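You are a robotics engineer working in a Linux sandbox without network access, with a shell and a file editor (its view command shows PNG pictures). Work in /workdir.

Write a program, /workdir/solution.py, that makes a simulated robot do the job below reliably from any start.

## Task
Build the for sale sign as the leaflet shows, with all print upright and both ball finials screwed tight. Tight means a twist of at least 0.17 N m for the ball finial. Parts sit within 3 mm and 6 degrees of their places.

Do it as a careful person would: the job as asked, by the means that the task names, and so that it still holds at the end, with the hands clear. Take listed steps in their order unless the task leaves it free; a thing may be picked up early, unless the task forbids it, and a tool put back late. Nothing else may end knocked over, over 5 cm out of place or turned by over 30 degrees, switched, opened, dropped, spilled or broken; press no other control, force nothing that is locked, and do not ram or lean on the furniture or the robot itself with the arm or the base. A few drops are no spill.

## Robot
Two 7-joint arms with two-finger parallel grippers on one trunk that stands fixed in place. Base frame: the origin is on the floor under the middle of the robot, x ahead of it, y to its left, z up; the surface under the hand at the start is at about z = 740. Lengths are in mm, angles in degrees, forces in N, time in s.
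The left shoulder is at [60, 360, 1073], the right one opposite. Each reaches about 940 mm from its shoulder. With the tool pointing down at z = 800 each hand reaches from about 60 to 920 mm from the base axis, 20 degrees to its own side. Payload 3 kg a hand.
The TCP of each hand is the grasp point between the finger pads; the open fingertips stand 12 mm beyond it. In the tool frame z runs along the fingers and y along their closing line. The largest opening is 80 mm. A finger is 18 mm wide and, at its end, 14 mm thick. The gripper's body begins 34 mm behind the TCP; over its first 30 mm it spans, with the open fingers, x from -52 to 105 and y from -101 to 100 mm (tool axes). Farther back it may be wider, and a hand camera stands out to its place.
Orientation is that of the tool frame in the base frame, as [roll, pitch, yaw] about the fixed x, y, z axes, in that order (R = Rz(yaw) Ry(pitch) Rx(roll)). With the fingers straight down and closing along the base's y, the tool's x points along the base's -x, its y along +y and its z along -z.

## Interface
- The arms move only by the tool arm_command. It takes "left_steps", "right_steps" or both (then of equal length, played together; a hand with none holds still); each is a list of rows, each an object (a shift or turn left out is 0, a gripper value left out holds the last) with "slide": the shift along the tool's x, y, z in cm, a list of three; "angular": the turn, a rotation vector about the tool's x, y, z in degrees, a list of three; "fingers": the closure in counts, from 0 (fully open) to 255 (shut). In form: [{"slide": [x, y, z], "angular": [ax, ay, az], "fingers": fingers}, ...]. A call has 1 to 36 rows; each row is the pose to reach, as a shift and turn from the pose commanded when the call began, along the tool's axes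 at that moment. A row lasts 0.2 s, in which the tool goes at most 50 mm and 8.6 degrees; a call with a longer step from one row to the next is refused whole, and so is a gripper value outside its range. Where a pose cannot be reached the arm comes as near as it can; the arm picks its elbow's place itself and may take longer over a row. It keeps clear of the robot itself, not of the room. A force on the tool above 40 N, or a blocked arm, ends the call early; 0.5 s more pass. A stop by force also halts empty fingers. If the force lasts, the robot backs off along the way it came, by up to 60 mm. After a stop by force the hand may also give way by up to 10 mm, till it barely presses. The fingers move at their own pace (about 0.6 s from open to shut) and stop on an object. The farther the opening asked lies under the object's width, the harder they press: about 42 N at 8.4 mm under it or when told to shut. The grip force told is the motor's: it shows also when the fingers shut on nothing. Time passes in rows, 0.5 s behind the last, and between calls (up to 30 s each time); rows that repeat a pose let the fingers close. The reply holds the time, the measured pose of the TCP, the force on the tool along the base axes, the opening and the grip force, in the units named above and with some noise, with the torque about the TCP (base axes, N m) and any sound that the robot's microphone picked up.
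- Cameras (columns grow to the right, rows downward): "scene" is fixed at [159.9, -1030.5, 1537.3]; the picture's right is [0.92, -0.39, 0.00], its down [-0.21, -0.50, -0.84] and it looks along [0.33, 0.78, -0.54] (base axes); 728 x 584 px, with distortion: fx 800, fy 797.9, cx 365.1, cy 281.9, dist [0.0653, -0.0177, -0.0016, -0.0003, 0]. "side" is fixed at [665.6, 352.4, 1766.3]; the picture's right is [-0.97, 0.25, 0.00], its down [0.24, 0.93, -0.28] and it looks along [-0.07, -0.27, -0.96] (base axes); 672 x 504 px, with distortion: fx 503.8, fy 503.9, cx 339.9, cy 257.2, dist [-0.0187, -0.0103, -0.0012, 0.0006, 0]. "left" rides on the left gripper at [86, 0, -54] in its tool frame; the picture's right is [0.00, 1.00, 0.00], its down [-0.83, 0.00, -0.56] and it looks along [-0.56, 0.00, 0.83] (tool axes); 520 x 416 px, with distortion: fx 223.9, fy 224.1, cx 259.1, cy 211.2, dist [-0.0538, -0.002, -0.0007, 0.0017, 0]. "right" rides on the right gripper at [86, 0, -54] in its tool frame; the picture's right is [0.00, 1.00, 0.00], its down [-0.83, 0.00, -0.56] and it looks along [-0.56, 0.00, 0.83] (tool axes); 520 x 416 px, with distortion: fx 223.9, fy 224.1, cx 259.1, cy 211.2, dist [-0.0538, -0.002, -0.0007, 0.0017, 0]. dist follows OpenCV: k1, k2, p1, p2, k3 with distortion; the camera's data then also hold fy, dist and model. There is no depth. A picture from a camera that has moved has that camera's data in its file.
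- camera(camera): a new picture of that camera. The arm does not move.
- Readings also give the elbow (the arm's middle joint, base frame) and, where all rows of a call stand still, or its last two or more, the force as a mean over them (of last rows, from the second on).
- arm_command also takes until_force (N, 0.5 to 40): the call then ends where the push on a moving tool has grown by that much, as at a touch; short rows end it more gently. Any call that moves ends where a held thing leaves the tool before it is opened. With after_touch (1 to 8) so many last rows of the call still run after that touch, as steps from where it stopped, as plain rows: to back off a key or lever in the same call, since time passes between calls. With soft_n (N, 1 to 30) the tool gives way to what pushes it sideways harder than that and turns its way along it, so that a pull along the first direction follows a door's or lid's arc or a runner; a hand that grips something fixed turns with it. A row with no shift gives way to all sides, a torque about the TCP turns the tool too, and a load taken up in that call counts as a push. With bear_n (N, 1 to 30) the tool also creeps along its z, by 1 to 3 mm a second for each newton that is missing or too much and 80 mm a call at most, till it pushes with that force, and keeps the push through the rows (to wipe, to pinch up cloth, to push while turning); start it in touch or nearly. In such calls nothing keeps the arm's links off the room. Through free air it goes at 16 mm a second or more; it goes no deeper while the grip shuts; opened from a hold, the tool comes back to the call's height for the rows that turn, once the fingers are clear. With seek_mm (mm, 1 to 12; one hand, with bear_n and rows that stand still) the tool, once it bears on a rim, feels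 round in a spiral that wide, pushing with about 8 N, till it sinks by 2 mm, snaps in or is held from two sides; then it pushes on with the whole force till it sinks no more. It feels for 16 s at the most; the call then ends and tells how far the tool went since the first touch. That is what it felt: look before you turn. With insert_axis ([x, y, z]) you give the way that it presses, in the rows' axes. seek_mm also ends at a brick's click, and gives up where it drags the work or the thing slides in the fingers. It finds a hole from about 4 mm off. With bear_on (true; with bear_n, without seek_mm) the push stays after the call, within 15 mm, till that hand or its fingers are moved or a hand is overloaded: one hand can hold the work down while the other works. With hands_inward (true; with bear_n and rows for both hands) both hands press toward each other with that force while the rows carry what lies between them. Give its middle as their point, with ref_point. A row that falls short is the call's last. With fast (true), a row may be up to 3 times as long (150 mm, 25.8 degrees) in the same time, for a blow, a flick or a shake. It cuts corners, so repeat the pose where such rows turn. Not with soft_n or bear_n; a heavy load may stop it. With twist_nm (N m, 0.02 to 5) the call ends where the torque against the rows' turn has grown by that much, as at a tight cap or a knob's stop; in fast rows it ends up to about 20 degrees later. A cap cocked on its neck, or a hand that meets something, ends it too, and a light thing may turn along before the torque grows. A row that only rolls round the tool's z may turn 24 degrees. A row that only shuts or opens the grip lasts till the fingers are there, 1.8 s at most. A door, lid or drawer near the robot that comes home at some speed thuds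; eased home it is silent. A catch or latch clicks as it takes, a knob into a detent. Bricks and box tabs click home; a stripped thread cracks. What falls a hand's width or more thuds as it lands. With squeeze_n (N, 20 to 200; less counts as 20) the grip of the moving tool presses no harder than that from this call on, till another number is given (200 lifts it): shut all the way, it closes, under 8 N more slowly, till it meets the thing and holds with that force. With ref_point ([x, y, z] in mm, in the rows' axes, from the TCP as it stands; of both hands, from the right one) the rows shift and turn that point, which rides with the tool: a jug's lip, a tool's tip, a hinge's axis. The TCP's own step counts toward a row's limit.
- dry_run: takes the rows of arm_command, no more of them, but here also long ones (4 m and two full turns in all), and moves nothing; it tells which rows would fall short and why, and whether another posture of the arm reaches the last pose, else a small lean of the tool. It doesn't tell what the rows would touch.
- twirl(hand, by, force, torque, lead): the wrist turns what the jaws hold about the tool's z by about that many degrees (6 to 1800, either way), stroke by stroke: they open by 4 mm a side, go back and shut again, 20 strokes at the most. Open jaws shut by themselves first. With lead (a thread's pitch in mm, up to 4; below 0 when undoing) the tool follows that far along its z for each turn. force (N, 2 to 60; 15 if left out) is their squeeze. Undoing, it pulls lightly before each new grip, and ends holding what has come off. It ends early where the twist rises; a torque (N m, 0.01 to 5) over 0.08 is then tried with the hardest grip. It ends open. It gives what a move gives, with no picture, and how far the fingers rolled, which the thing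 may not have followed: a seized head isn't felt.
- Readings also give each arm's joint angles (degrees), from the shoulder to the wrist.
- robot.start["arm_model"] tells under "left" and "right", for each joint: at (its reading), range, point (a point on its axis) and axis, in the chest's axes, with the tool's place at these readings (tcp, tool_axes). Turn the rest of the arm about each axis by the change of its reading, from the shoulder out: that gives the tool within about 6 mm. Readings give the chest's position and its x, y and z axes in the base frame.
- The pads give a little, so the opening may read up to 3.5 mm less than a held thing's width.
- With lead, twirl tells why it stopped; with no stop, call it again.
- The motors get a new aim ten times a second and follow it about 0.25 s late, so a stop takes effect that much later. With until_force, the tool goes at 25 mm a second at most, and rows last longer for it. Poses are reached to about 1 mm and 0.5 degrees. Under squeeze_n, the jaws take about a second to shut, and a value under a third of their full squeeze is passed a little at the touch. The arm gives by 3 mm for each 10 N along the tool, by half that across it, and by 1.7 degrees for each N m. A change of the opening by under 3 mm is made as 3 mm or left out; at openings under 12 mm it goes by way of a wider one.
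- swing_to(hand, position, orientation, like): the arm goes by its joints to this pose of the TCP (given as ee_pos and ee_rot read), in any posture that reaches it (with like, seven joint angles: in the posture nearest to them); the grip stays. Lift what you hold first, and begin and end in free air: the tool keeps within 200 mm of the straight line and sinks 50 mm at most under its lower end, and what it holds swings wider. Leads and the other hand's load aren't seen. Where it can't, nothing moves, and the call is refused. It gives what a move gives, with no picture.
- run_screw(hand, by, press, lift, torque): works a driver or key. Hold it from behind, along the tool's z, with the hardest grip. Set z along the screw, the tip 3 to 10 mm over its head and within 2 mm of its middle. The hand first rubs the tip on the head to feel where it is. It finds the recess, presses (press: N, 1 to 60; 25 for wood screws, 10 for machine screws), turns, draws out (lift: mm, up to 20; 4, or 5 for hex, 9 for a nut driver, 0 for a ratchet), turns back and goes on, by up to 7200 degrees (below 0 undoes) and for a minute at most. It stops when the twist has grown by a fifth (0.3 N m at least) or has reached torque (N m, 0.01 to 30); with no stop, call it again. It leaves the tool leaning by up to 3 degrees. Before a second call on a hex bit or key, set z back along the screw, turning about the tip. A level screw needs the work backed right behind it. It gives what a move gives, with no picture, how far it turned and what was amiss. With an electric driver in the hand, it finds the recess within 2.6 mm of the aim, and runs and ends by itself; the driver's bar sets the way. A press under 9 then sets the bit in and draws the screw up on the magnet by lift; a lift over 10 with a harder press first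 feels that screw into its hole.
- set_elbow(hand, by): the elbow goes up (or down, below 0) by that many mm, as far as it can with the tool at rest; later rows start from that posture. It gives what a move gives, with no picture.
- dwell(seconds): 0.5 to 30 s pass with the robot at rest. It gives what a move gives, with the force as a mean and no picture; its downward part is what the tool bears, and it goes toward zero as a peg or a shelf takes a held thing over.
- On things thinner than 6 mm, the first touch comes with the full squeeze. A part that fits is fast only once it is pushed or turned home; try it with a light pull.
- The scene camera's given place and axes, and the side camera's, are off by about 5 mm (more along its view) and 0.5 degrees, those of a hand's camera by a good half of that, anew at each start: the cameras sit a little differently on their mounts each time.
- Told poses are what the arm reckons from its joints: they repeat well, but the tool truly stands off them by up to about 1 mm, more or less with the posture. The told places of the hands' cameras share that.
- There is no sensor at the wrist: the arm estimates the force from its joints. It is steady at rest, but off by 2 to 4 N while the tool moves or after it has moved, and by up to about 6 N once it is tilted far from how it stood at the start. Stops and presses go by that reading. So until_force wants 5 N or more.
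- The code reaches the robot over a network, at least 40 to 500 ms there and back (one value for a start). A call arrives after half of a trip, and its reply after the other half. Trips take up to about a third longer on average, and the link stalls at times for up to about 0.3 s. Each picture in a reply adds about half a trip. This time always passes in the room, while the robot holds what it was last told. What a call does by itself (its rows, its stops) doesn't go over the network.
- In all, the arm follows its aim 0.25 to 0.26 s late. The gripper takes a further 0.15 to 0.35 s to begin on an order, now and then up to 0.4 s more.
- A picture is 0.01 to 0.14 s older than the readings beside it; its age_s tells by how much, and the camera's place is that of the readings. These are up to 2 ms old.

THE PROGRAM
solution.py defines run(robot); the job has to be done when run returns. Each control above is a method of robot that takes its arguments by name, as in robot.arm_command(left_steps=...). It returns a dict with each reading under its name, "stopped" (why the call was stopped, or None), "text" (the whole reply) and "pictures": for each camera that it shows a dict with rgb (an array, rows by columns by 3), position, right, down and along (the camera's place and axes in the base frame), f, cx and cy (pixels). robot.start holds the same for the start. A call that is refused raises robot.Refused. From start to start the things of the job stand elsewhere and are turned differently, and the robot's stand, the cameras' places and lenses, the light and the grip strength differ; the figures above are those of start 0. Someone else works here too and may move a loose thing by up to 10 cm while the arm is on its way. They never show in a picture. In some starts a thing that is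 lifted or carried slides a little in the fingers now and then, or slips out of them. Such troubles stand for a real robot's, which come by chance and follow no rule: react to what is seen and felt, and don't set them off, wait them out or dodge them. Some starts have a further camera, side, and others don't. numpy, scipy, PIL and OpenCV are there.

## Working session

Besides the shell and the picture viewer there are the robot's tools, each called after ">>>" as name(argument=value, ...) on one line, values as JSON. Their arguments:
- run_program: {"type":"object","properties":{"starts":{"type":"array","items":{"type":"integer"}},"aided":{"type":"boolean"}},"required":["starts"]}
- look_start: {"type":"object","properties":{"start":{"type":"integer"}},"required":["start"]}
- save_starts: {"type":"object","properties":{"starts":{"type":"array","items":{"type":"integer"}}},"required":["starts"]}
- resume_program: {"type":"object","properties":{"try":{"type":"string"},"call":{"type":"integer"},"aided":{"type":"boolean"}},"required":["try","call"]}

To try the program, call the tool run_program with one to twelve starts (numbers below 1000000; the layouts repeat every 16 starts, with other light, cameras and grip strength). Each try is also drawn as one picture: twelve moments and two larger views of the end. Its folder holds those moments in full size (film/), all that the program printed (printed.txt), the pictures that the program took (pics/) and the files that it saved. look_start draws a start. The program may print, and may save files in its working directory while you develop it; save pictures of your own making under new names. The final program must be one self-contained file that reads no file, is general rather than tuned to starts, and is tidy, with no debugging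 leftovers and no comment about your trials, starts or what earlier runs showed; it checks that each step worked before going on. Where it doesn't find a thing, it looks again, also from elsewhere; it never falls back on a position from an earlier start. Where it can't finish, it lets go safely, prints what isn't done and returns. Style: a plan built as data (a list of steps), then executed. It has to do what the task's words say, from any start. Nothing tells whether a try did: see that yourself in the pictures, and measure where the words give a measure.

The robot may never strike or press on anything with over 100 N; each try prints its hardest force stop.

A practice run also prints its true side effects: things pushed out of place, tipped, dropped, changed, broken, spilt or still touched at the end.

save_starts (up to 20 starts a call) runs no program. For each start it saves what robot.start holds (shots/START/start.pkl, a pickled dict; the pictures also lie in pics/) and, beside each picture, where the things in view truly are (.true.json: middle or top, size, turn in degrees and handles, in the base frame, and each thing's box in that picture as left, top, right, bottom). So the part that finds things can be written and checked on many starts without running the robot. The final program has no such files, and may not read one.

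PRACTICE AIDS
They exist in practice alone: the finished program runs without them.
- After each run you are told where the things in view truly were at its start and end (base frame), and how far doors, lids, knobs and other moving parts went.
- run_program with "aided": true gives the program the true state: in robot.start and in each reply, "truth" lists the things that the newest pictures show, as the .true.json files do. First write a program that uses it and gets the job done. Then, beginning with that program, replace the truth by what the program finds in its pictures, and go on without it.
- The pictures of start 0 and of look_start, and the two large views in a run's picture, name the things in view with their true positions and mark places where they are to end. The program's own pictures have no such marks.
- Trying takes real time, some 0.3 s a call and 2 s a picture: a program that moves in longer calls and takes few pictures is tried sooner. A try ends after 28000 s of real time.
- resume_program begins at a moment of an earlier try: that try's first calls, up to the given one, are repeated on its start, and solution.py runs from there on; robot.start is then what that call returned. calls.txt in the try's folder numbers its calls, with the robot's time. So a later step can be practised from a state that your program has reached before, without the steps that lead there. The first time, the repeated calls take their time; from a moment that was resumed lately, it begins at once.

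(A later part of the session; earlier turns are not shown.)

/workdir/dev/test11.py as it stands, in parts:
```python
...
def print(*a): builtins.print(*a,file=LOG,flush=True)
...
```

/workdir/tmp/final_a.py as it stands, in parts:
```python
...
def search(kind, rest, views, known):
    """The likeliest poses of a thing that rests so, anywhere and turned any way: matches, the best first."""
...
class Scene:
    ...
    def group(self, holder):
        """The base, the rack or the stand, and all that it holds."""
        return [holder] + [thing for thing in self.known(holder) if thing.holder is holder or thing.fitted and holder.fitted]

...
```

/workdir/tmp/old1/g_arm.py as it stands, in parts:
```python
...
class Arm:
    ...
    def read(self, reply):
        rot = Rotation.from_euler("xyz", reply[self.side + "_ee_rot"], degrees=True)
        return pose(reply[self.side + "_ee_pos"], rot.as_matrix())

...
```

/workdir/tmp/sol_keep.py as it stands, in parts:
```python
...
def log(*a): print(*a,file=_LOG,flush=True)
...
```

>>> run_program(starts=[192,193,195,199,201,203,207])

```text
start 192: the program ran to its end; ended at 2089 s after 717 calls; force stops 0; side effects: none; picture: runs/057_start192/film.png
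truly, at the start (base frame, mm): sign base middle [638.0, -2.0, 827.0], turned -90.0 degrees; phone strip middle [718.0, 334.0, 762.0], turned -91.0 degrees; for sale panel middle [778.0, 333.0, 792.0], turned -91.0 degrees; open house plate middle [658.0, 335.0, 765.0], turned -91.0 degrees; green feature tile middle [597.0, 276.0, 769.0], turned -91.0 degrees; teal feature tile middle [599.0, 396.0, 769.0], turned -91.0 degrees; orange feature tile middle [598.0, 336.0, 769.0], turned -91.0 degrees; grooved post middle [776.0, -229.0, 816.0], turned -94.0 degrees; grooved post middle [768.0, -348.0, 816.0], turned -94.0 degrees; top rail middle [509.0, 93.0, 747.0], turned -81.0 degrees; card holder middle [777.0, -77.0, 757.0], turned 16.0 degrees; business card pack middle [642.0, -411.0, 765.0], turned -8.0 degrees; desk pen middle [772.0, -288.0, 806.0], turned -94.0 degrees; ball finial middle [499.0, -233.0, 752.0], turned 46.0 degrees; ball finial middle [765.0, -173.0, 752.0], turned 178.0 degrees; post holder middle [772.0, -288.0, 754.0], turned -94.0 degrees
truly, at the end (base frame, mm): sign base middle [638.0, -3.0, 827.0], turned -89.0 degrees; phone strip middle [678.0, -2.0, 780.0], turned -90.0 degrees; for sale panel middle [678.0, -3.0, 842.0], turned -89.0 degrees; open house plate middle [678.0, -3.0, 913.0], turned -89.0 degrees; green feature tile middle [597.0, 125.0, 775.0], turned -89.0 degrees; teal feature tile middle [597.0, 75.0, 775.0], turned -90.0 degrees; orange feature tile middle [597.0, 25.0, 775.0], turned -89.0 degrees; grooved post middle [679.0, -90.0, 822.0], turned 91.0 degrees; grooved post middle [677.0, 86.0, 822.0], turned -90.0 degrees; top rail middle [678.0, -3.0, 896.0], turned -90.0 degrees; card holder middle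 [598.0, -61.0, 773.0], turned 90.0 degrees; business card pack middle [599.0, -61.0, 786.0], turned -90.0 degrees; desk pen middle [599.0, -142.0, 804.0], turned 105.0 degrees; ball finial middle [679.0, -90.0, 922.0], turned -59.0 degrees; ball finial middle [677.0, 86.0, 922.0], turned -135.0 degrees; fan blade middle [530.0, -538.0, 766.0], turned 90.0 degrees
The fingers slip on the finial before its twist is felt to reach 0.18 N m.

start 193: the program ran to its end; ended at 2345 s after 817 calls; force stops 0; side effects: none; picture: runs/057_start193/film.png
truly, at the start (base frame, mm): sign base middle [735.0, -85.0, 827.0], turned -91.0 degrees; phone strip middle [812.0, 299.0, 762.0], turned -66.0 degrees; for sale panel middle [867.0, 324.0, 792.0], turned -66.0 degrees; open house plate middle [758.0, 274.0, 765.0], turned -66.0 degrees; green feature tile middle [728.0, 195.0, 769.0], turned -66.0 degrees; teal feature tile middle [678.0, 304.0, 769.0], turned -66.0 degrees; orange feature tile middle [703.0, 249.0, 769.0], turned -66.0 degrees; grooved post middle [811.0, -301.0, 816.0], turned -95.0 degrees; grooved post middle [799.0, -421.0, 816.0], turned -95.0 degrees; top rail middle [533.0, 149.0, 747.0], turned 89.0 degrees; card holder middle [618.0, -179.0, 757.0], turned -111.0 degrees; business card pack middle [448.0, -336.0, 765.0], turned 69.0 degrees; desk pen middle [805.0, -361.0, 806.0], turned -95.0 degrees; ball finial middle [835.0, -119.0, 752.0], turned 100.0 degrees; ball finial middle [496.0, -255.0, 752.0], turned -146.0 degrees; slotted panel holder middle [785.0, 286.0, 750.0], turned -66.0 degrees
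truly, at the end (base frame, mm): sign base middle [645.0, -142.0, 827.0], turned -92.0 degrees; phone strip middle [686.0, -143.0, 780.0], turned -92.0 degrees; for sale panel middle [686.0, -143.0, 842.0], turned -92.0 degrees; open house plate middle [685.0, -144.0, 913.0], turned -92.0 degrees; green feature tile middle [610.0, -13.0, 775.0], turned -92.0 degrees; teal feature tile middle [608.0, -63.0, 775.0], turned -92.0 degrees; orange feature tile middle [606.0, -113.0, 775.0], turned -92.0 degrees; grooved post middle [682.0, -231.0, 822.0], turned 87.0 degrees; grooved post middle [689.0, -55.0, 822.0], turned 88.0 degrees; top rail middle [685.0, -143.0, 896.0], turned 88.0 degrees; card holder middle [603.0, -198.0, 773.0], turned 88.0 degrees; business card pack middle [603.0, -197.0, 786.0], turned -93.0 degrees; desk pen middle [600.0, -278.0, 804.0], turned 177.0 degrees; ball finial middle [682.0, -232.0, 922.0], turned 165.0 degrees; ball finial middle [689.0, -56.0, 922.0], turned 55.0 degrees; fan blade middle [630.0, -588.0, 766.0], turned 90.0 degrees

start 195: the program ran to its end; ended at 1838 s after 712 calls; force stops 0; side effects: none; picture: runs/057_start195/film.png
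truly, at the start (base frame, mm): sign base middle [513.0, -30.0, 827.0], turned 118.0 degrees; phone strip middle [717.0, 278.0, 762.0], turned -104.0 degrees; for sale panel middle [775.0, 263.0, 792.0], turned -104.0 degrees; open house plate middle [659.0, 293.0, 765.0], turned -104.0 degrees; green feature tile middle [586.0, 250.0, 769.0], turned -104.0 degrees; teal feature tile middle [616.0, 366.0, 769.0], turned -104.0 degrees; orange feature tile middle [601.0, 308.0, 769.0], turned -104.0 degrees; grooved post middle [834.0, -263.0, 816.0], turned -113.0 degrees; grooved post middle [788.0, -374.0, 816.0], turned -113.0 degrees; top rail middle [775.0, -52.0, 747.0], turned 89.0 degrees; card holder middle [541.0, -323.0, 757.0], turned 68.0 degrees; business card pack middle [696.0, -12.0, 765.0], turned 108.0 degrees; desk pen middle [811.0, -318.0, 806.0], turned -113.0 degrees; ball finial middle [609.0, -375.0, 752.0], turned 114.0 degrees; ball finial middle [706.0, -257.0, 752.0], turned -55.0 degrees; post holder middle [811.0, -318.0, 754.0], turned -113.0 degrees
truly, at the end (base frame, mm): sign base middle [512.0, -32.0, 827.0], turned 117.0 degrees; phone strip middle [475.0, -50.0, 780.0], turned -63.0 degrees; for sale panel middle [476.0, -51.0, 842.0], turned -63.0 degrees; open house plate middle [475.0, -50.0, 913.0], turned 117.0 degrees; green feature tile middle [606.0, -127.0, 775.0], turned -63.0 degrees; teal feature tile middle [582.0, -83.0, 775.0], turned -63.0 degrees; orange feature tile middle [560.0, -38.0, 775.0], turned 117.0 degrees; grooved post middle [516.0, -128.0, 822.0], turned -63.0 degrees; grooved post middle [435.0, 28.0, 822.0], turned 117.0 degrees; top rail middle [475.0, -50.0, 896.0], turned 117.0 degrees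; card holder middle [520.0, 38.0, 773.0], turned -63.0 degrees; business card pack middle [521.0, 39.0, 786.0], turned -63.0 degrees; desk pen middle [484.0, 109.0, 804.0], turned -138.0 degrees; ball finial middle [436.0, 28.0, 922.0], turned 28.0 degrees; ball finial middle [516.0, -128.0, 922.0], turned -5.0 degrees; fan blade middle [530.0, -538.0, 766.0], turned 90.0 degrees

start 199: the program ran to its end; ended at 2267 s after 842 calls; force stops 0; side effects: none; picture: runs/057_start199/film.png
truly, at the start (base frame, mm): sign base middle [654.0, -118.0, 827.0], turned -89.0 degrees; phone strip middle [756.0, 234.0, 762.0], turned -85.0 degrees; for sale panel middle [815.0, 239.0, 792.0], turned -85.0 degrees; open house plate middle [696.0, 229.0, 765.0], turned -85.0 degrees; green feature tile middle [641.0, 164.0, 769.0], turned -85.0 degrees; teal feature tile middle [631.0, 283.0, 769.0], turned -85.0 degrees; orange feature tile middle [636.0, 224.0, 769.0], turned -85.0 degrees; grooved post middle [769.0, -391.0, 816.0], turned -93.0 degrees; grooved post middle [762.0, -510.0, 816.0], turned -93.0 degrees; top rail middle [462.0, 65.0, 747.0], turned -88.0 degrees; card holder middle [482.0, -162.0, 757.0], turned 26.0 degrees; business card pack middle [483.0, -386.0, 765.0], turned 27.0 degrees; desk pen middle [766.0, -451.0, 806.0], turned -93.0 degrees; ball finial middle [580.0, -453.0, 752.0], turned -99.0 degrees; ball finial middle [944.0, -315.0, 752.0], turned 48.0 degrees; post holder middle [766.0, -451.0, 754.0], turned -93.0 degrees
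truly, at the end (base frame, mm): sign base middle [654.0, -119.0, 827.0], turned -89.0 degrees; phone strip middle [694.0, -118.0, 780.0], turned -89.0 degrees; for sale panel middle [694.0, -118.0, 842.0], turned -89.0 degrees; open house plate middle [694.0, -118.0, 913.0], turned -89.0 degrees; green feature tile middle [612.0, 9.0, 775.0], turned -89.0 degrees; teal feature tile middle [613.0, -41.0, 775.0], turned -89.0 degrees; orange feature tile middle [614.0, -91.0, 775.0], turned -89.0 degrees; grooved post middle [696.0, -206.0, 822.0], turned -89.0 degrees; grooved post middle [693.0, -30.0, 822.0], turned -88.0 degrees; top rail middle [695.0, -118.0, 896.0], turned -89.0 degrees; card holder middle [615.0, -178.0, 773.0], turned -89.0 degrees; business card pack middle [616.0, -178.0, 786.0], turned -89.0 degrees; desk pen middle [617.0, -257.0, 804.0], turned -45.0 degrees; ball finial middle [696.0, -206.0, 922.0], turned -72.0 degrees; ball finial middle [693.0, -30.0, 922.0], turned -21.0 degrees; fan blade middle [580.0, -638.0, 766.0], turned 90.0 degrees
Setback: the holder is not where it was.

start 201: the program ran to its end; ended at 2194 s after 799 calls; force stops 0; side effects: none; picture: runs/057_start201/film.png
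truly, at the start (base frame, mm): sign base middle [616.0, -87.0, 827.0], turned -91.0 degrees; phone strip middle [613.0, 190.0, 762.0], turned -93.0 degrees; for sale panel middle [673.0, 187.0, 792.0], turned -93.0 degrees; open house plate middle [553.0, 194.0, 765.0], turned -93.0 degrees; green feature tile middle [490.0, 138.0, 769.0], turned -93.0 degrees; teal feature tile middle [497.0, 258.0, 769.0], turned -93.0 degrees; orange feature tile middle [494.0, 198.0, 769.0], turned -93.0 degrees; grooved post middle [804.0, -367.0, 816.0], turned -97.0 degrees; grooved post middle [789.0, -486.0, 816.0], turned -97.0 degrees; top rail middle [405.0, -172.0, 747.0], turned 79.0 degrees; card holder middle [673.0, -443.0, 757.0], turned -143.0 degrees; business card pack middle [726.0, -150.0, 765.0], turned 90.0 degrees; desk pen middle [796.0, -426.0, 806.0], turned -97.0 degrees; ball finial middle [503.0, -435.0, 752.0], turned 7.0 degrees; ball finial middle [788.0, -296.0, 752.0], turned 176.0 degrees; slotted panel holder middle [583.0, 192.0, 750.0], turned -93.0 degrees
truly, at the end (base frame, mm): sign base middle [617.0, -87.0, 827.0], turned -91.0 degrees; phone strip middle [657.0, -88.0, 780.0], turned -91.0 degrees; for sale panel middle [657.0, -89.0, 842.0], turned 89.0 degrees; open house plate middle [657.0, -88.0, 913.0], turned -92.0 degrees; green feature tile middle [579.0, 42.0, 775.0], turned -91.0 degrees; teal feature tile middle [578.0, -8.0, 775.0], turned -91.0 degrees; orange feature tile middle [577.0, -58.0, 775.0], turned 88.0 degrees; grooved post middle [655.0, -176.0, 822.0], turned 88.0 degrees; grooved post middle [659.0, 0.0, 822.0], turned 90.0 degrees; top rail middle [657.0, -88.0, 896.0], turned 89.0 degrees; card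 holder middle [575.0, -144.0, 773.0], turned -92.0 degrees; business card pack middle [576.0, -144.0, 786.0], turned 88.0 degrees; desk pen middle [574.0, -223.0, 804.0], turned 103.0 degrees; ball finial middle [654.0, -176.0, 922.0], turned -30.0 degrees; ball finial middle [659.0, 0.0, 922.0], turned -63.0 degrees; fan blade middle [530.0, -638.0, 766.0], turned 90.0 degrees
Setback: the panel does not go in.

start 203: the program ran to its end; ended at 1955 s after 719 calls; force stops 0; side effects: none; picture: runs/057_start203/film.png
truly, at the start (base frame, mm): sign base middle [597.0, -120.0, 827.0], turned -87.0 degrees; phone strip middle [561.0, 186.0, 762.0], turned -101.0 degrees; for sale panel middle [620.0, 175.0, 792.0], turned -101.0 degrees; open house plate middle [502.0, 198.0, 765.0], turned -101.0 degrees; green feature tile middle [432.0, 150.0, 769.0], turned -101.0 degrees; teal feature tile middle [455.0, 268.0, 769.0], turned -101.0 degrees; orange feature tile middle [444.0, 209.0, 769.0], turned -101.0 degrees; grooved post middle [753.0, -319.0, 816.0], turned -81.0 degrees; grooved post middle [771.0, -437.0, 816.0], turned -81.0 degrees; top rail middle [408.0, -373.0, 747.0], turned 3.0 degrees; card holder middle [582.0, -471.0, 757.0], turned -72.0 degrees; business card pack middle [726.0, -162.0, 765.0], turned -122.0 degrees; desk pen middle [762.0, -378.0, 806.0], turned -81.0 degrees; ball finial middle [441.0, -166.0, 752.0], turned 52.0 degrees; ball finial middle [460.0, -285.0, 752.0], turned -134.0 degrees; slotted panel holder middle [532.0, 192.0, 750.0], turned -101.0 degrees
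truly, at the end (base frame, mm): sign base middle [597.0, -120.0, 827.0], turned -87.0 degrees; phone strip middle [637.0, -118.0, 780.0], turned -86.0 degrees; for sale panel middle [638.0, -118.0, 842.0], turned -87.0 degrees; open house plate middle [638.0, -118.0, 913.0], turned -87.0 degrees; green feature tile middle [550.0, 6.0, 775.0], turned -87.0 degrees; teal feature tile middle [552.0, -45.0, 775.0], turned -87.0 degrees; orange feature tile middle [555.0, -94.0, 775.0], turned 94.0 degrees; grooved post middle [642.0, -205.0, 822.0], turned -86.0 degrees; grooved post middle [632.0, -30.0, 822.0], turned -86.0 degrees; top rail middle [637.0, -117.0, 896.0], turned 93.0 degrees; card holder middle [561.0, -180.0, 773.0], turned 93.0 degrees; business card pack middle [560.0, -180.0, 786.0], turned -87.0 degrees; desk pen middle [564.0, -260.0, 804.0], turned -162.0 degrees; ball finial middle [642.0, -206.0, 922.0], turned -51.0 degrees; ball finial middle [632.0, -30.0, 922.0], turned 34.0 degrees; fan blade middle [530.0, -638.0, 766.0], turned 90.0 degrees

start 207: the program ran to its end; ended at 2251 s after 809 calls; force stops 0; side effects: none; picture: runs/057_start207/film.png
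truly, at the start (base frame, mm): sign base middle [696.0, -101.0, 827.0], turned -87.0 degrees; phone strip middle [802.0, 181.0, 762.0], turned -92.0 degrees; for sale panel middle [862.0, 179.0, 792.0], turned -92.0 degrees; open house plate middle [742.0, 183.0, 765.0], turned -92.0 degrees; green feature tile middle [680.0, 125.0, 769.0], turned -92.0 degrees; teal feature tile middle [684.0, 245.0, 769.0], turned -92.0 degrees; orange feature tile middle [682.0, 185.0, 769.0], turned -92.0 degrees; grooved post middle [811.0, -318.0, 816.0], turned -92.0 degrees; grooved post middle [807.0, -438.0, 816.0], turned -92.0 degrees; top rail middle [528.0, 31.0, 747.0], turned 89.0 degrees; card holder middle [693.0, -466.0, 757.0], turned 107.0 degrees; business card pack middle [487.0, -278.0, 765.0], turned 10.0 degrees; desk pen middle [809.0, -378.0, 806.0], turned -92.0 degrees; ball finial middle [612.0, -425.0, 752.0], turned -5.0 degrees; ball finial middle [580.0, -112.0, 752.0], turned -40.0 degrees; slotted panel holder middle [772.0, 182.0, 750.0], turned -92.0 degrees
truly, at the end (base frame, mm): sign base middle [696.0, -101.0, 827.0], turned -87.0 degrees; phone strip middle [736.0, -99.0, 780.0], turned -87.0 degrees; for sale panel middle [736.0, -100.0, 842.0], turned -88.0 degrees; open house plate middle [735.0, -100.0, 913.0], turned -87.0 degrees; green feature tile middle [650.0, 25.0, 775.0], turned -87.0 degrees; teal feature tile middle [652.0, -26.0, 775.0], turned -87.0 degrees; orange feature tile middle [654.0, -75.0, 775.0], turned 93.0 degrees; grooved post middle [731.0, -11.0, 822.0], turned 93.0 degrees; grooved post middle [740.0, -187.0, 822.0], turned 94.0 degrees; top rail middle [735.0, -100.0, 896.0], turned 93.0 degrees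; card holder middle [659.0, -161.0, 773.0], turned -87.0 degrees; business card pack middle [658.0, -160.0, 786.0], turned -87.0 degrees; desk pen middle [662.0, -241.0, 804.0], turned -73.0 degrees; ball finial middle [740.0, -187.0, 922.0], turned -86.0 degrees; ball finial middle [731.0, -11.0, 922.0], turned 133.0 degrees; fan blade middle [580.0, -638.0, 766.0], turned 90.0 degrees
Setback: the part has slipped out of the right hand.
Setback: the part has slipped out of the left hand.
```

```bash
cd /workdir; grep -l -i 'twist\|ft_torque\|twirl' dev/*.py tmp/*.py runs/*/solution.py | head -30 | tr '\n' ' '; echo; grep -n 'twirl' runs/057_start192/calls.txt; cat runs/057_start192/printed.txt; grep -h twirl runs/0[345]*/log.txt | grep "0.18" | grep -c 'rose to'; grep -h twirl runs/0[345]*/log.txt | grep "0.18" | grep -v 'rose to' | sed 's/.*lead.: 1.25}//' | sort | uniq -c; grep -l 'fingers slip' runs/*/printed.txt
```

```text
dev/gp.py tmp/e.py tmp/f_scene_old.py tmp/final_a.py tmp/sol_018.py tmp/sol_026.py tmp/sol_047.py tmp/sol_048.py tmp/sol_049.py tmp/sol_054.py tmp/sol_055.py tmp/sol_keep.py runs/005_start0/solution.py runs/010_start0/solution.py runs/013_start32/solution.py runs/013_start34/solution.py runs/013_start35/solution.py runs/013_start41/solution.py runs/014_start48/solution.py runs/014_start50/solution.py runs/014_start51/solution.py runs/014_start56/solution.py runs/014_start57/solution.py runs/014_start60/solution.py runs/015_start0/solution.py runs/016_start0/solution.py runs/016_start1/solution.py runs/016_start3/solution.py runs/017_start64/solution.py runs/017_start65/solution.py 
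339:339 849.6 s twirl
340:340 917.6 s twirl
341:341 951.7 s twirl
342:342 972.9 s twirl
343:343 989.4 s twirl
344:344 1029.1 s twirl
424:424 1287.6 s twirl
425:425 1353.6 s twirl
426:426 1389.1 s twirl
427:427 1414.7 s twirl
The fingers slip on the finial before its twist is felt to reach 0.18 N m.
57
      4  fingers rolled: 120.0 | strokes: 2
      1  fingers rolled: 120.0 | strokes: 3
      1  fingers rolled: 120.0 | strokes: 4
runs/057_start192/printed.txt
```

```bash
cd /workdir; for r in runs/005_start0 runs/010_start0 runs/011* runs/012* runs/015_start0; do echo "== $r"; grep -i 'twirl\|twist\|torq\|wring' $r/printed.txt | head -24 | cut -c1-230; done; grep -n -i 'twirl\|torque' runs/010_start0/solution.py | tail -12 | cut -c1-220; cat dev/gp.py | head -20
```

```text
== runs/005_start0
left_ft_torque: [-0.11, -0.05, 0.09]
right_ft_torque: [-0.27, 0.0, 0.46]
== runs/010_start0
== runs/011_start0
== runs/011_start7
== runs/012_start16
== runs/012_start17
== runs/012_start19
== runs/012_start22
== runs/012_start24
== runs/012_start25
== runs/012_start27
== runs/012_start28
== runs/012_start31
== runs/015_start0
232:        r=robot.twirl(hand='right',by=1800,force=20,torque=0.25,lead=1.25);R.take(r);R.aim=R.at.copy();show(R,'twirl',P);print(R.q,r['right_ft_torque'],[k for k in r if not k.startswith(('left_','right_'))])
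# gauges with simulated slips
exec(open('/workdir/dev/gz.py').read().split("if __name__")[0])
rng=np.random.default_rng(1);only=sys.argv[1]
for run in sys.argv[2:]:
    M=calibrated(run)[0];last=-99
    for a,c in pairs(run):
        S=scene_of(c,M);part=S.held;e=err(c,part,part.pose)
        if only not in('all',part.name) or e is None or abs(e[1])>12 or abs(e[0]).max()>5 or (c['n']-last<14 and part.name!='finial'): continue
        last=c['n'];V=[view_of(x,S) for x in(a,c)];tool=tool_of(c);t0=time.time()
        if tool[2,3]<1100:
            for v in V: S.anchor(v,part.boxes())
        m=S.in_hand(part,V,tool);ref=m.pose;d,t=err(c,part,ref);o=[f'{d@tool[:3,:3]} t{t:.0f} s{m.score():.2f} u{m.support:.2f}']
        for mm,deg in((3,3),(6,8),(8,20),(5,45)):
            u=unit(rng.normal(size=2))*mm;part.pose=twisted(np.array([u[0],0,u[1],0,deg*rng.choice([-1,1]),0]),tool)@ref
            m=S.in_hand(part,V,tool);x,y=apart(m.pose@part.kind.centre,ref@part.kind.centre);o.append('ok' if x<1 and y<1.5 else f'{x:.1f}mm {y:.0f}d u{m.support:.2f}')
        print(run[4:],c['n'],part.name,' | '.join(o),round(time.time()-t0),flush=True)
```

```bash
cd /workdir; sed -n 222,245p runs/010_start0/solution.py | cut -c1-240; tail -30 runs/010_start0/printed.txt | cut -c1-260; ls runs | sed 's/_start.*//' | uniq -c | awk '{printf "%s:%s ",$2,$1}'; echo; grep -l 'wring' runs/*/solution.py | head -3; cat dev/t15.py | head -30 | cut -c1-200
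```

```text
        seek(a);show(a,tag+' seek',P)
    if op: grip(a,op);show(a,tag+' open',P);a.go(moved(a.aim,[0,0,max(60,1000-a.aim[2,3])]))
def run(robot):
    print(list(robot.start))
    L=Arm(robot,'left');R=Arm(robot,'right')
    grip(R,45);show(R,'open');R.look()
    R.go(R.aim@pose([0,0,-40]));R.look();R.go(moved(R.aim,[0,0,80]))
    P=B@pose([88,40,170.5+14],pointing(90))
    R.swing(moved(P,[0,0,60]));R.look();R.go(P,step=15);show(R,'around',P)
    for k in range(3):
        r=robot.twirl(hand='right',by=1800,force=20,torque=0.25,lead=1.25);R.take(r);R.aim=R.at.copy();show(R,'twirl',P);print(R.q,r['right_ft_torque'],[k for k in r if not k.startswith(('left_','right_'))])
        if r['stopped']: break
    R.go(moved(R.aim,[0,0,60]));R.look()
002:1 003:1 004:1 005:1 006:2 007:8 008:1 009:1 010:1 011:2 012:9 013:4 014:6 015:1 016:3 017:8 018:7 019:1 020:1 021:1 022:1 023:1 024:1 025:1 026:7 027:1 028:1 029:1 030:1 031:1 032:1 033:1 034:1 035:1 036:1 037:1 038:1 039:1 040:1 041:1 042:1 043:1 044:1 045:1 046:1 047:6 048:7 049:7 050:1 051:1 052:1 053:6 054:7 055:7 056:1 057:7 
runs/026_start79/solution.py
runs/026_start80/solution.py
runs/026_start81/solution.py

def run(robot):
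    robot=Spy(robot);A={s:Arm(robot,s) for s in('left','right')};L,R=A['left'],A['right']
    rng=np.random.default_rng(0)
    def tool(z,y,at=(0,0,0)):
        z,y=unit(np.array(z,float)),unit(np.array(y,float));return pose(at,np.c_[np.cross(y,z),y,z])
    # relative poses of the left tool in the right tool's frame
    rel={'tip-crossed':tool((0,0,-1),(1,0,0),(0,0,-20)),
         'tip-par-25':tool((0,0,-1),(0,1,0),(-22,0,-20)),
         'perp-crossed-back':tool((1,0,0),(0,0,1),(0,0,10)),
         'perp-par-back':tool((1,0,0),(0,1,0),(0,0,25)),
         'perp-par-front':tool((-1,0,0),(0,-1,0),(0,0,25)),
         '135-par':tool((1,0,-1),(0,1,0),(0,0,0)),
         '135-crossed':tool((1,0,-1),(1,0,1),(0,0,0))}
    for name,T in rel.items():
        M=pose((500,0,1120),Rotation.random(1500,random_state=1).as_matrix())
        jr,cr=R.chain.solve(M);jl,cl=L.chain.solve(M@T);jb,cb=L.chain.solve(M@T@pose((0,0,-150)),jl)
        c=cr+cl+cb+abs(jb-jl).max(1)/20+3*(M[:,1,2]<0.2)+3*((M@T)[:,1,2]>-0.2);i=c.argmin()
        for a in (L,R): a.swing(pose(a.own(*PARK),pointing(a.own(0,45,0)[1])))
        ok=R.swing(M[i],jr[i]),L.swing(M[i]@T@pose((0,0,-150)),jb[i]);log(name,ok,round(c[i],1))
        for o in (40,):
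            R.grip(6);L.grip(o)
            path=[M[i]@T@pose((0,0,z)) for z in np.linspace(-145,0,30)]
            r=robot.dry_run(left_steps=L.rows(path));log('  DRY',r['text'][:500])
            gaps=clearance(np.array(path)[:,None]@hand_boxes(o),M[i]@hand_boxes(6),200.0);log('  gaps',gaps[10:].round())
            k=np.nonzero(gaps>3)[0][-1];L.follow(path[:k+1],until_force=8);log('  rel',(inv(M[i]@T)@L.at)[:3,3],'wanted',np.linspace(-145,0,30)[k])
            L.go(path[0])
```

```bash
cd /workdir; for r in runs/019* runs/02[0-5]*; do echo "== $r $(grep -c twirl $r/calls.txt) $(wc -l < $r/printed.txt)"; done; for r in runs/02[0-5]*; do if grep -q -i 'ft_torque' $r/solution.py; then echo "=== $r"; sed -n '/^def run/,$p' $r/solution.py | tail -32 | cut -c1-220; head -40 $r/printed.txt | cut -c1-200; fi; done | head -150
```

```text
== runs/019_start78 3 26
== runs/020_start78 3 35
== runs/021_start78 3 14
== runs/022_start78 3 8
== runs/023_start78 19 44
== runs/024_start75 15 13
== runs/025_start78 3 10
=== runs/020_start78
def run(robot):
    st=robot.start
    side=min(('left','right'),key=lambda s:st[s+'_ee_pos'][2])
    def yaw():
        r=robot.camera(camera=side)
        return [(t['centre'],t['yaw']) for t in r['truth'] if 'finial' in t['name'] and t['centre'][2]>900]
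    def cmd(rows,**k):
        r=robot.arm_command(**{side+'_steps':rows},**k);return r
    def mean(n=12):
        return np.mean([robot.dwell(seconds=0.5)[side+'_ft_torque'][2] for _ in range(n)]).round(3)
    print(side,st[side+'_ee_pos'],mean(),yaw())
    r=cmd([{'fingers':255}]);r=robot.dwell(seconds=1);print('grip',r[side+'_opening'],r[side+'_gripper_force'],mean());print(r['text'])
    r=cmd([{'fingers':100}]);r=cmd([{'fingers':255}],squeeze_n=200);r=robot.dwell(seconds=1);print('grip',r[side+'_opening'],r[side+'_gripper_force'],mean())
    for i in range(8):
        r=cmd([{'angular':[0,0,4]}]*3)
        print(i,r[side+'_ee_rot'],r[side+'_ft_torque'],r[side+'_gripper_force'],mean(),[l for l in r['text'].split('\n') if 'sound' in l or 'crack' in l],yaw() if i%2 else '')
    for i in range(3):
        r=cmd([{'angular':[0,0,-4]}]*3)
        print(i,r[side+'_ee_rot'],r[side+'_ft_torque'],mean(),[l for l in r['text'].split('\n') if 'sound' in l or 'crack' in l],yaw())
right [721.3, -212.7, 917.9] -0.005 [([721.0, -213.0, 922.0], 134.0)]
grip 23.1 20.5 0.031
time: 924.5
left_ee_pos: [330.0, 600.2, 1099.7]
left_ee_rot: [179.9, 0.2, -135.0]
left_wrist_force: [-3.0, -1.0, -0.9]
left_mean force: [-3.06, -1.09, -0.93]
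left_ft_torque: [-0.06, -0.2, 0.0]
left_opening: 38.1
left_gripper_force: 0.1
left_joint angles: [-42.9, -34.9, 1.2, 147.7, 0.6, 67.1, 2.8]
left_elbow: [-21.8, 282.0, 1379.1]
right_ee_pos: [721.3, -212.7, 917.9]
right_ee_rot: [180.0, -0.2, -63.1]
right_wrist_force: [1.0, -1.1, -0.2]
right_mean force: [1.9, -0.95, -0.21]
right_ft_torque: [0.14, -0.09, -0.02]
right_opening: 23.1
right_gripper_force: 20.5
right_joint angles: [-5.3, 33.6, 20.8, 96.2, -14.5, 52.8, -95.7]
right_elbow: [300.8, -352.9, 1292.9]
chest position: [-0.0, 0.1, 1073.0]
chest axes: [[1.0, 0.0, 0.0], [0.0, 1.0, 0.0], [0.0, 0.0, 1.0]]
grip 23.1 21.0 0.047
0 [180.0, -0.2, -66.9] [0.18, 0.15, 0.13] 20.7 0.104 [] 
1 [180.0, -0.1, -71.0] [0.2, 0.03, 0.12] 21.3 0.055 [] [([721.0, -213.0, 922.0], 134.0)]
2 [-180.0, -0.2, -75.0] [0.01, 0.33, 0.09] 21.0 0.015 [] 
3 [-180.0, -0.1, -79.0] [0.05, -0.01, -0.01] 21.0 -0.068 [] [([721.0, -213.0, 922.0], 134.0)]
4 [180.0, -0.1, -83.0] [-0.08, 0.22, 0.09] 21.1 -0.005 [] 
5 [-179.7, -0.3, -87.2] [-0.1, 0.25, 0.14] 21.1 -0.023 [] [([721.0, -213.0, 922.0], 135.0)]
6 [-179.8, -0.2, -91.0] [-0.15, -0.02, 0.0] 21.3 -0.036 [] 
7 [-179.9, -0.3, -94.9] [-0.11, 0.21, 0.1] 21.1 0.058 [] [([721.0, -213.0, 922.0], 134.0)]
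0 [-179.9, -0.3, -91.6] [0.09, 0.04, -0.07] 0.083 [] [([721.0, -213.0, 922.0], 134.0)]
1 [180.0, -0.3, -87.5] [0.03, 0.01, -0.23] -0.126 [] [([721.0, -213.0, 922.0], 135.0)]
2 [-179.9, -0.2, -83.3] [0.0, 0.22, -0.01] -0.02 [] [([721.0, -213.0, 922.0], 139.0)]
=== runs/021_start78
def run(robot):
    st=robot.start
    side=min(('left','right'),key=lambda s:st[s+'_ee_pos'][2])
    def yaw():
        r=robot.camera(camera=side)
        return [t['yaw'] for t in r['truth'] if 'finial' in t['name'] and t['centre'][2]>900]
    def cmd(rows,**k):
        r=robot.arm_command(**{side+'_steps':rows},**k);return r
    for shut in (0,1):
      for step in (3,12):
        out=[]
        for lim in (0.05,0.1,0.15,0.2,0.25,0.3,0.4):
            if shut: cmd([{'fingers':255}])
            y0=robot.dwell(seconds=0.5)[side+'_ee_rot'][2]
            r=cmd([{'angular':[0,0,step*k]} for k in range(1,60//step+1)],twist_nm=lim)
            d=(y0-r[side+'_ee_rot'][2]+180)%360-180
            out.append((lim,round(d),r[side+'_ft_torque'][2],yaw() if shut else ''))
            cmd([{'fingers':130}]);cmd([{'angular':[0,0,-d*k/4]} for k in range(1,5)])
        print(shut,step,out)
    print(r['text'][-400:])
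0 3 [(0.05, 9, -0.01, ''), (0.1, 11, -0.11, ''), (0.15, 60, -0.05, ''), (0.2, 60, -0.01, ''), (0.25, 60, -0.1, ''), (0.3, 60, -0.01, ''), (0.4, 60, 0.02, '')]
0 12 [(0.05, 19, -0.02, ''), (0.1, 60, -0.06, ''), (0.15, 60, 0.04, ''), (0.2, 60, 0.04, ''), (0.25, 60, 0.01, ''), (0.3, 60, -0.1, ''), (0.4, 60, -0.07, '')]
1 3 [(0.05, 0, -0.07, [134.0]), (0.1, 2, -0.1, [134.0]), (0.15, 1, -0.17, [134.0]), (0.2, 3, -0.09, [134.0]), (0.25, 8, -0.15, [134.0]), (0.3, 60, 0.11, [134.0]), (0.4, 60, 0.06, [134.0])]
1 12 [(0.05, 1, -0.09, [136.0]), (0.1, 1, -0.05, [136.0]), (0.15, 60, 0.11, [134.0]), (0.2, 3, 0.01, [137.0]), (0.25, 60, 0.16, [136.0]), (0.3, 60, -0.01, [136.0]), (0.4, 60, 0.06, [134.0])]
, -0.3, -122.3]
right_wrist_force: [0.1, -1.2, -0.5]
right_ft_torque: [0.11, -0.01, 0.06]
right_opening: 23.1
right_gripper_force: 20.7
right_joint angles: [3.0, 32.4, 11.1, 96.1, -7.9, 52.3, -40.5]
right_elbow: [297.0, -332.0, 1296.1]
right joints allow a turn about the tool's z of: [190.0, -190.0]
chest position: [-0.0, 0.1, 1073.0]
chest axes: [[1.0, 0.0, 0.0], [0.0, 1.0, 0.0], [0.0, 0.0, 1.0]]
=== runs/025_start78
def run(robot):
    st=robot.start
    side=min(('left','right'),key=lambda s:st[s+'_ee_pos'][2])
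    def yaw():
        r=robot.camera(camera=side)
        return [t['yaw'] for t in r['truth'] if 'finial' in t['name'] and t['centre'][2]>900]
    def cmd(rows,**k):
        r=robot.arm_command(**{side+'_steps':rows},**k);return r
    def stroke(step,total,**k):
        cmd([{'fingers':255}])
        n=round(total/step)
        r=cmd([{'angular':[0,0,step*i]} for i in range(1,n+1)],**k)
        t=r[side+'_ft_torque'][2]
        cmd([{'fingers':130}]);cmd([{'angular':[0,0,-step*n*i/5]} for i in range(1,6)])
        return yaw(),r['stopped'],[l for l in r['text'].split('\n') if 'sound' in l]
    print(yaw())
    cmd([{'fingers':255}]);out=[]
    for i in range(36):
        r=cmd([{'angular':[0,0,2]}]);out.append((r[side+'_opening'],r[side+'_ft_torque'][2]))
    print(out)
    cmd([{'fingers':130}]);cmd([{'angular':[0,0,-72*i/5]} for i in range(1,6)])
    for step,k in ((6,{}),(6,{}),(23,{}),(23,{}),(23,{}),(25,{'fast':True}),(25,{'fast':True})):
        print(step,stroke(step,95,**k))
    try:
        for _ in range(3): print(50,stroke(50,100,fast=True))
    except robot.Refused as e: print(e)
[134.0]
[(23.5, 0.23), (23.5, 0.13), (23.5, 0.14), (23.5, 0.04), (23.5, 0.16), (23.5, 0.19), (23.5, 0.05), (23.5, -0.03), (23.5, 0.03), (23.5, -0.04), (23.5, -0.1), (23.5, 0.11), (23.1, 0.09), (23.1, 0.13), (
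6 ([134.0], None, [])
6 ([134.0], None, [])
23 ([132.0], None, [])
23 ([132.0], None, [])
23 ([132.0], None, [])
25 ([131.0], None, [])
25 ([131.0], None, [])
row 1 steps farther than a row can; nothing moved
```

```bash
cd /workdir; for r in runs/019* runs/022* runs/023* runs/024*; do echo "=== $r"; awk '/^def run/{b=""} {b=b"\n"$0} END{print b}' $r/solution.py | tail -26 | cut -c1-200; grep -v '^left_\|^right_\|^chest\|^time' $r/printed.txt | head -24 | cut -c1-250; done
```

```text
=== runs/019_start78

def run(robot):
    st=robot.start
    side=min(('left','right'),key=lambda s:st[s+'_ee_pos'][2])
    def yaw():
        r=robot.camera(camera=side)
        return [(t['centre'],t['yaw']) for t in r['truth'] if 'finial' in t['name'] and t['centre'][2]>900]
    def cmd(rows,**k):
        r=robot.arm_command(**{side+'_steps':rows},**k);return r
    print(side,st[side+'_ee_pos'],st[side+'_ft_torque'],yaw())
    r=cmd([{'fingers':255}]);r=robot.dwell(seconds=1);print('grip',r[side+'_opening'],r[side+'_gripper_force'],r[side+'_ft_torque'],r[side+'_wrist_force'])
    for i in range(24):
        r=cmd([{'angular':[0,0,1.5]}]*3)
        print(i,r[side+'_ee_rot'],r[side+'_ft_torque'],r['stopped'],[l for l in r['text'].split('\n') if 'sound' in l or 'crack' in l],yaw() if i%2 else '')
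        if abs(r[side+'_ft_torque'][2])>0.8: break
right [721.3, -212.7, 917.9] [0.1, -0.01, -0.01] [([721.0, -213.0, 922.0], 134.0)]
grip 23.1 21.4 [0.06, 0.12, 0.01] [1.0, -1.3, 0.6]
0 [180.0, -0.2, -64.3] [0.07, 0.01, 0.2] None [] 
1 [-180.0, -0.2, -65.9] [0.04, 0.09, 0.12] None [] [([721.0, -213.0, 922.0], 134.0)]
2 [-180.0, -0.2, -67.4] [0.11, 0.0, 0.1] None [] 
3 [-180.0, -0.1, -68.8] [0.12, 0.15, 0.24] None [] [([721.0, -213.0, 922.0], 134.0)]
4 [-180.0, -0.1, -70.3] [0.13, -0.07, 0.11] None [] 
5 [180.0, -0.1, -71.9] [0.2, -0.02, 0.07] None [] [([721.0, -213.0, 922.0], 134.0)]
6 [-180.0, -0.1, -73.4] [0.01, 0.02, 0.08] None [] 
7 [180.0, -0.1, -75.0] [0.0, 0.1, 0.13] None [] [([721.0, -213.0, 922.0], 134.0)]
8 [180.0, -0.1, -76.3] [0.11, 0.02, 0.14] None [] 
9 [180.0, -0.1, -77.9] [0.1, -0.01, 0.04] None [] [([721.0, -213.0, 922.0], 134.0)]
10 [180.0, -0.1, -79.5] [0.1, -0.14, 0.05] None [] 
11 [180.0, -0.1, -81.2] [0.05, 0.09, 0.0] None [] [([721.0, -213.0, 922.0], 134.0)]
12 [180.0, -0.1, -82.6] [0.07, 0.02, 0.05] None [] 
13 [-180.0, -0.1, -84.0] [-0.07, 0.27, 0.01] None [] [([721.0, -213.0, 922.0], 134.0)]
14 [-180.0, -0.1, -85.8] [-0.05, -0.02, -0.14] None [] 
15 [-180.0, -0.1, -86.9] [-0.05, 0.08, 0.11] None [] [([721.0, -213.0, 922.0], 134.0)]
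16 [-179.7, -0.3, -88.4] [-0.06, 0.02, 0.16] None [] 
17 [-179.8, -0.3, -89.8] [0.07, 0.06, 0.13] None [] [([721.0, -213.0, 922.0], 134.0)]
18 [-179.8, -0.3, -91.3] [0.05, -0.05, 0.25] None [] 
19 [-179.9, -0.3, -92.9] [-0.03, -0.05, 0.08] None [] [([721.0, -213.0, 922.0], 134.0)]
20 [-179.9, -0.3, -94.1] [-0.08, 0.21, 0.21] None [] 
21 [-179.8, 0.0, -95.6] [-0.05, 0.38, 0.13] None [] [([721.0, -213.0, 922.0], 134.0)]
=== runs/022_start78

def run(robot):
    st=robot.start
    side=min(('left','right'),key=lambda s:st[s+'_ee_pos'][2])
    def cmd(rows,**k):
        r=robot.arm_command(**{side+'_steps':rows},**k);return r
    z0=st[side+'_ee_pos'][2]
    def to(z):
        d=robot.dwell(seconds=0.5)[side+'_ee_pos'][2]-z
        return cmd([{'slide':[0,0,d/10]}]*2)
    for lim in (6,9,12,15,18,22,26,30):
        cmd([{'fingers':130}]);to(z0+9);r0=cmd([{'fingers':255}])
        r=cmd([{'slide':[0,0,0.1*k]} for k in range(1,13)],until_force=lim)
        print(lim,r0[side+'_opening'],'went',round(r0[side+'_ee_pos'][2]-r[side+'_ee_pos'][2],1),'F',r0[side+'_wrist_force'][2],r[side+'_wrist_force'][2],r['stopped'] and r['stopped'][:30])
    cmd([{'fingers':130}]);to(z0+9);r0=cmd([{'fingers':255}])
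    for k in range(8):
        r=cmd([{'slide':[0,0,0.15]}]);print(round(r0[side+'_ee_pos'][2]-r[side+'_ee_pos'][2],1),r[side+'_wrist_force'][2],end=' | ')
    cmd([{'fingers':130}])
6 23.1 went 0.0 F -0.2 -0.2 stopped in row 5 (right hand):
9 23.1 went 0.0 F -0.1 -0.2 stopped in row 7 (right hand):
12 23.1 went 0.0 F -0.2 -0.3 stopped in row 8 (right hand):
15 23.1 went 1.0 F -0.4 0.1 stopped in row 10 (right hand)
18 23.1 went 1.0 F 0.1 0.7 stopped in row 12 (right hand)
22 23.1 went 0.8 F 0.0 19.6 None
26 23.1 went 0.5 F 0.8 22.6 None
30 23.1 went 0.0 F 0.5 22.6 None
0.0 5.5 | 0.0 8.9 | 0.0 9.8 | 0.0 13.7 | 0.0 15.2 | 0.0 19.2 | 0.0 19.9 | 0.0 23.8 | 
=== runs/023_start78

def run(robot):
    st=robot.start
    side=min(('left','right'),key=lambda s:st[s+'_ee_pos'][2])
    print(st['text'][-700:])
    def yaw():
        r=robot.camera(camera=side)
        return [t['yaw'] for t in r['truth'] if 'finial' in t['name'] and t['centre'][2]>900]
    for force in (20,60):
      for tq in (0.1,0.14,0.18,0.22,0.26,0.3,0.35,0.4):
        r=robot.twirl(hand=side,by=120,force=force,torque=tq)
        print(force,tq,[l for l in r['text'].split('\n') if l.startswith(('fingers','strokes','stopped'))],r[side+'_ee_pos'],yaw())
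    print(r['text'][-300:])
fingers rolled: 440.0
strokes: 9
stopped: the twist at the wrist rose to the torque asked for
20 0.1 ['fingers rolled: 0.0', 'strokes: 2', 'stopped: the twist at the wrist rose to the torque asked for'] [721.4, -213.0, 917.9] [134.0]
20 0.14 ['fingers rolled: 0.0', 'strokes: 2', 'stopped: the twist at the wrist rose to the torque asked for'] [721.5, -213.2, 918.0] [134.0]
20 0.18 ['fingers rolled: 23.0', 'strokes: 2', 'stopped: the twist at the wrist rose to the torque asked for'] [721.6, -212.9, 918.1] [135.0]
20 0.22 ['fingers rolled: 120.0', 'strokes: 3'] [721.0, -212.9, 918.0] [134.0]
20 0.26 ['fingers rolled: 120.0', 'strokes: 3'] [721.4, -213.6, 918.0] [134.0]
20 0.3 ['fingers rolled: 120.0', 'strokes: 3'] [721.4, -214.0, 918.3] [134.0]
20 0.35 ['fingers rolled: 120.0', 'strokes: 3'] [721.5, -214.0, 918.3] [133.0]
20 0.4 ['fingers rolled: 120.0', 'strokes: 2'] [721.2, -215.6, 918.2] [133.0]
60 0.1 ['fingers rolled: 2.0', 'strokes: 2', 'stopped: the twist at the wrist rose to the torque asked for'] [721.4, -215.8, 918.5] [133.0]
60 0.14 ['fingers rolled: 28.0', 'strokes: 2', 'stopped: the twist at the wrist rose to the torque asked for'] [720.9, -216.1, 918.5] [133.0]
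60 0.18 ['fingers rolled: 1.0', 'strokes: 2', 'stopped: the twist at the wrist rose to the torque asked for'] [721.0, -215.7, 918.4] [133.0]
60 0.22 ['fingers rolled: 22.0', 'strokes: 2', 'stopped: the twist at the wrist rose to the torque asked for'] [720.6, -215.8, 918.3] [133.0]
60 0.26 ['fingers rolled: 120.0', 'strokes: 2'] [720.4, -215.7, 918.6] [133.0]
60 0.3 ['fingers rolled: 120.0', 'strokes: 2'] [720.3, -216.2, 919.4] [132.0]
60 0.35 ['fingers rolled: 120.0', 'strokes: 2'] [720.2, -216.0, 919.8] [132.0]
60 0.4 ['fingers rolled: 120.0', 'strokes: 2'] [720.1, -216.5, 919.8] [132.0]
: [-0.01, 0.07, 0.06]
fingers rolled: 120.0
strokes: 2
=== runs/024_start75

def run(robot):
    st=robot.start
    side=min(('left','right'),key=lambda s:st[s+'_ee_pos'][2])
    def yaw():
        r=robot.camera(camera=side)
        return [t['yaw'] for t in r['truth'] if 'finial' in t['name'] and t['centre'][2]>900]
    print(yaw())
    def tw(**k):
        r=robot.twirl(hand=side,**k)
        print(k,[l[:40] for l in r['text'].split('\n') if l.startswith(('fingers','strokes','stopped')) or 'sound' in l or 'crack' in l],yaw())
    for tq in (0.3,0.35,0.4,0.5,0.6): tw(by=120,force=60,torque=tq)
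    tw(by=-90,force=60)
    for tq in (0.1,0.14,0.18,0.22,0.26,0.3): tw(by=160,force=20,torque=tq)
[-54.0]
{'by': 120, 'force': 60, 'torque': 0.3} ['fingers rolled: 63.0', 'strokes: 3', 'stopped: the twist at the wrist rose to '] [-57.0]
{'by': 120, 'force': 60, 'torque': 0.35} ['fingers rolled: 120.0', 'strokes: 2'] [-57.0]
{'by': 120, 'force': 60, 'torque': 0.4} ['fingers rolled: 120.0', 'strokes: 2'] [-57.0]
{'by': 120, 'force': 60, 'torque': 0.5} ['fingers rolled: 120.0', 'strokes: 3'] [-59.0]
{'by': 120, 'force': 60, 'torque': 0.6} ['fingers rolled: 120.0', 'strokes: 2'] [-59.0]
{'by': -90, 'force': 60} ['fingers rolled: -31.0', 'strokes: 2', 'stopped: it turns too hard, or the strok'] [-59.0]
{'by': 160, 'force': 20, 'torque': 0.1} ['fingers rolled: 0.0', 'strokes: 2', 'stopped: the twist at the wrist rose to '] [-59.0]
{'by': 160, 'force': 20, 'torque': 0.14} ['fingers rolled: 0.0', 'strokes: 2', 'stopped: the twist at the wrist rose to '] [-58.0]
{'by': 160, 'force': 20, 'torque': 0.18} ['fingers rolled: 0.0', 'strokes: 2', 'stopped: the twist at the wrist rose to '] [-59.0]
{'by': 160, 'force': 20, 'torque': 0.22} ['fingers rolled: 160.0', 'strokes: 2'] [-59.0]
{'by': 160, 'force': 20, 'torque': 0.26} ['fingers rolled: 160.0', 'strokes: 3'] [-59.0]
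{'by': 160, 'force': 20, 'torque': 0.3} ['fingers rolled: 160.0', 'strokes: 2'] [-59.0]
```

```bash
cd /workdir; grep -n '"finial": Kind' -A3 src/c_parts.py | cut -c1-200; python3 - <<'E'
import glob,re
out=[]
for f in sorted(glob.glob('runs/0*/log.txt')):
    t=open(f).read().split('\n')
    gs={s:[int(m.group(1)) for l in t if (m:=re.search(r'arm_c '+s+r' .* g(\d+) \{\'f\': 0\}',l))] for s in 'lr'}
    tw=[(l.split()[3],'rose' in l) for l in t if 'twirl' in l and "0.18" in l]
    if gs['l'] and gs['r']: out.append((max(gs['l']),max(gs['r']),f[5:8]+'_'+f.split('start')[1].split('/')[0],''.join(a.upper() if b else a for a,b in tw)))
for o in sorted(out)[:26]: print(o,end=' ')
print(); print([o for o in out if o[2].endswith('_75')], sorted(out)[-1], len(out))
E
```

```text
179:    "finial": Kind((24, 24, 39), "gold", turns=24, solids=[lathe((24, 0), (24, 16)), ball(23, 27.5)], neck=22),
180-    "plate": Kind((100, 4, 38), "red", ink=[Ink("y", 86, 17, 28, 0.3)], stands=False),
181-    **{name: Kind((42, 6, 46), name.split()[0], ink=[Ink("y", 32, 14, 22, 0.25), Ink("y", 26, 27, 39, 0.25)], stands=False,
182-                  mistakes=("y", [90, 180, 270])) for name in TILE_SLOTS},
(20, 20, '048_114', 'rRL') (20, 20, '049_143', '') (20, 20, '053_154', '') (22, 21, '054_160', 'RR') (22, 22, '026_90', 'RR') (24, 24, '055_188', 'LR') (25, 26, '026_81', 'RR') (26, 27, '048_106', 'RR') (27, 27, '055_178', 'RL') (28, 27, '054_168', 'RL') (28, 28, '053_151', '') (29, 28, '055_189', 'LR') (30, 29, '047_103', 'RL') (30, 30, '047_107', 'RR') (30, 30, '049_137', '') (30, 30, '055_182', 'LL') (31, 30, '048_109', 'LR') (31, 30, '054_163', 'RL') (31, 31, '055_190', 'RR') (32, 31, '026_83', 'RL') (34, 33, '055_186', 'RlL') (34, 34, '026_80', 'RR') (34, 34, '026_84', 'LR') (34, 34, '047_101',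 'R') (35, 35, '047_104', '') (35, 36, '049_133', 'RR') 
[] (44, 44, '048_108', 'LR') 46
```

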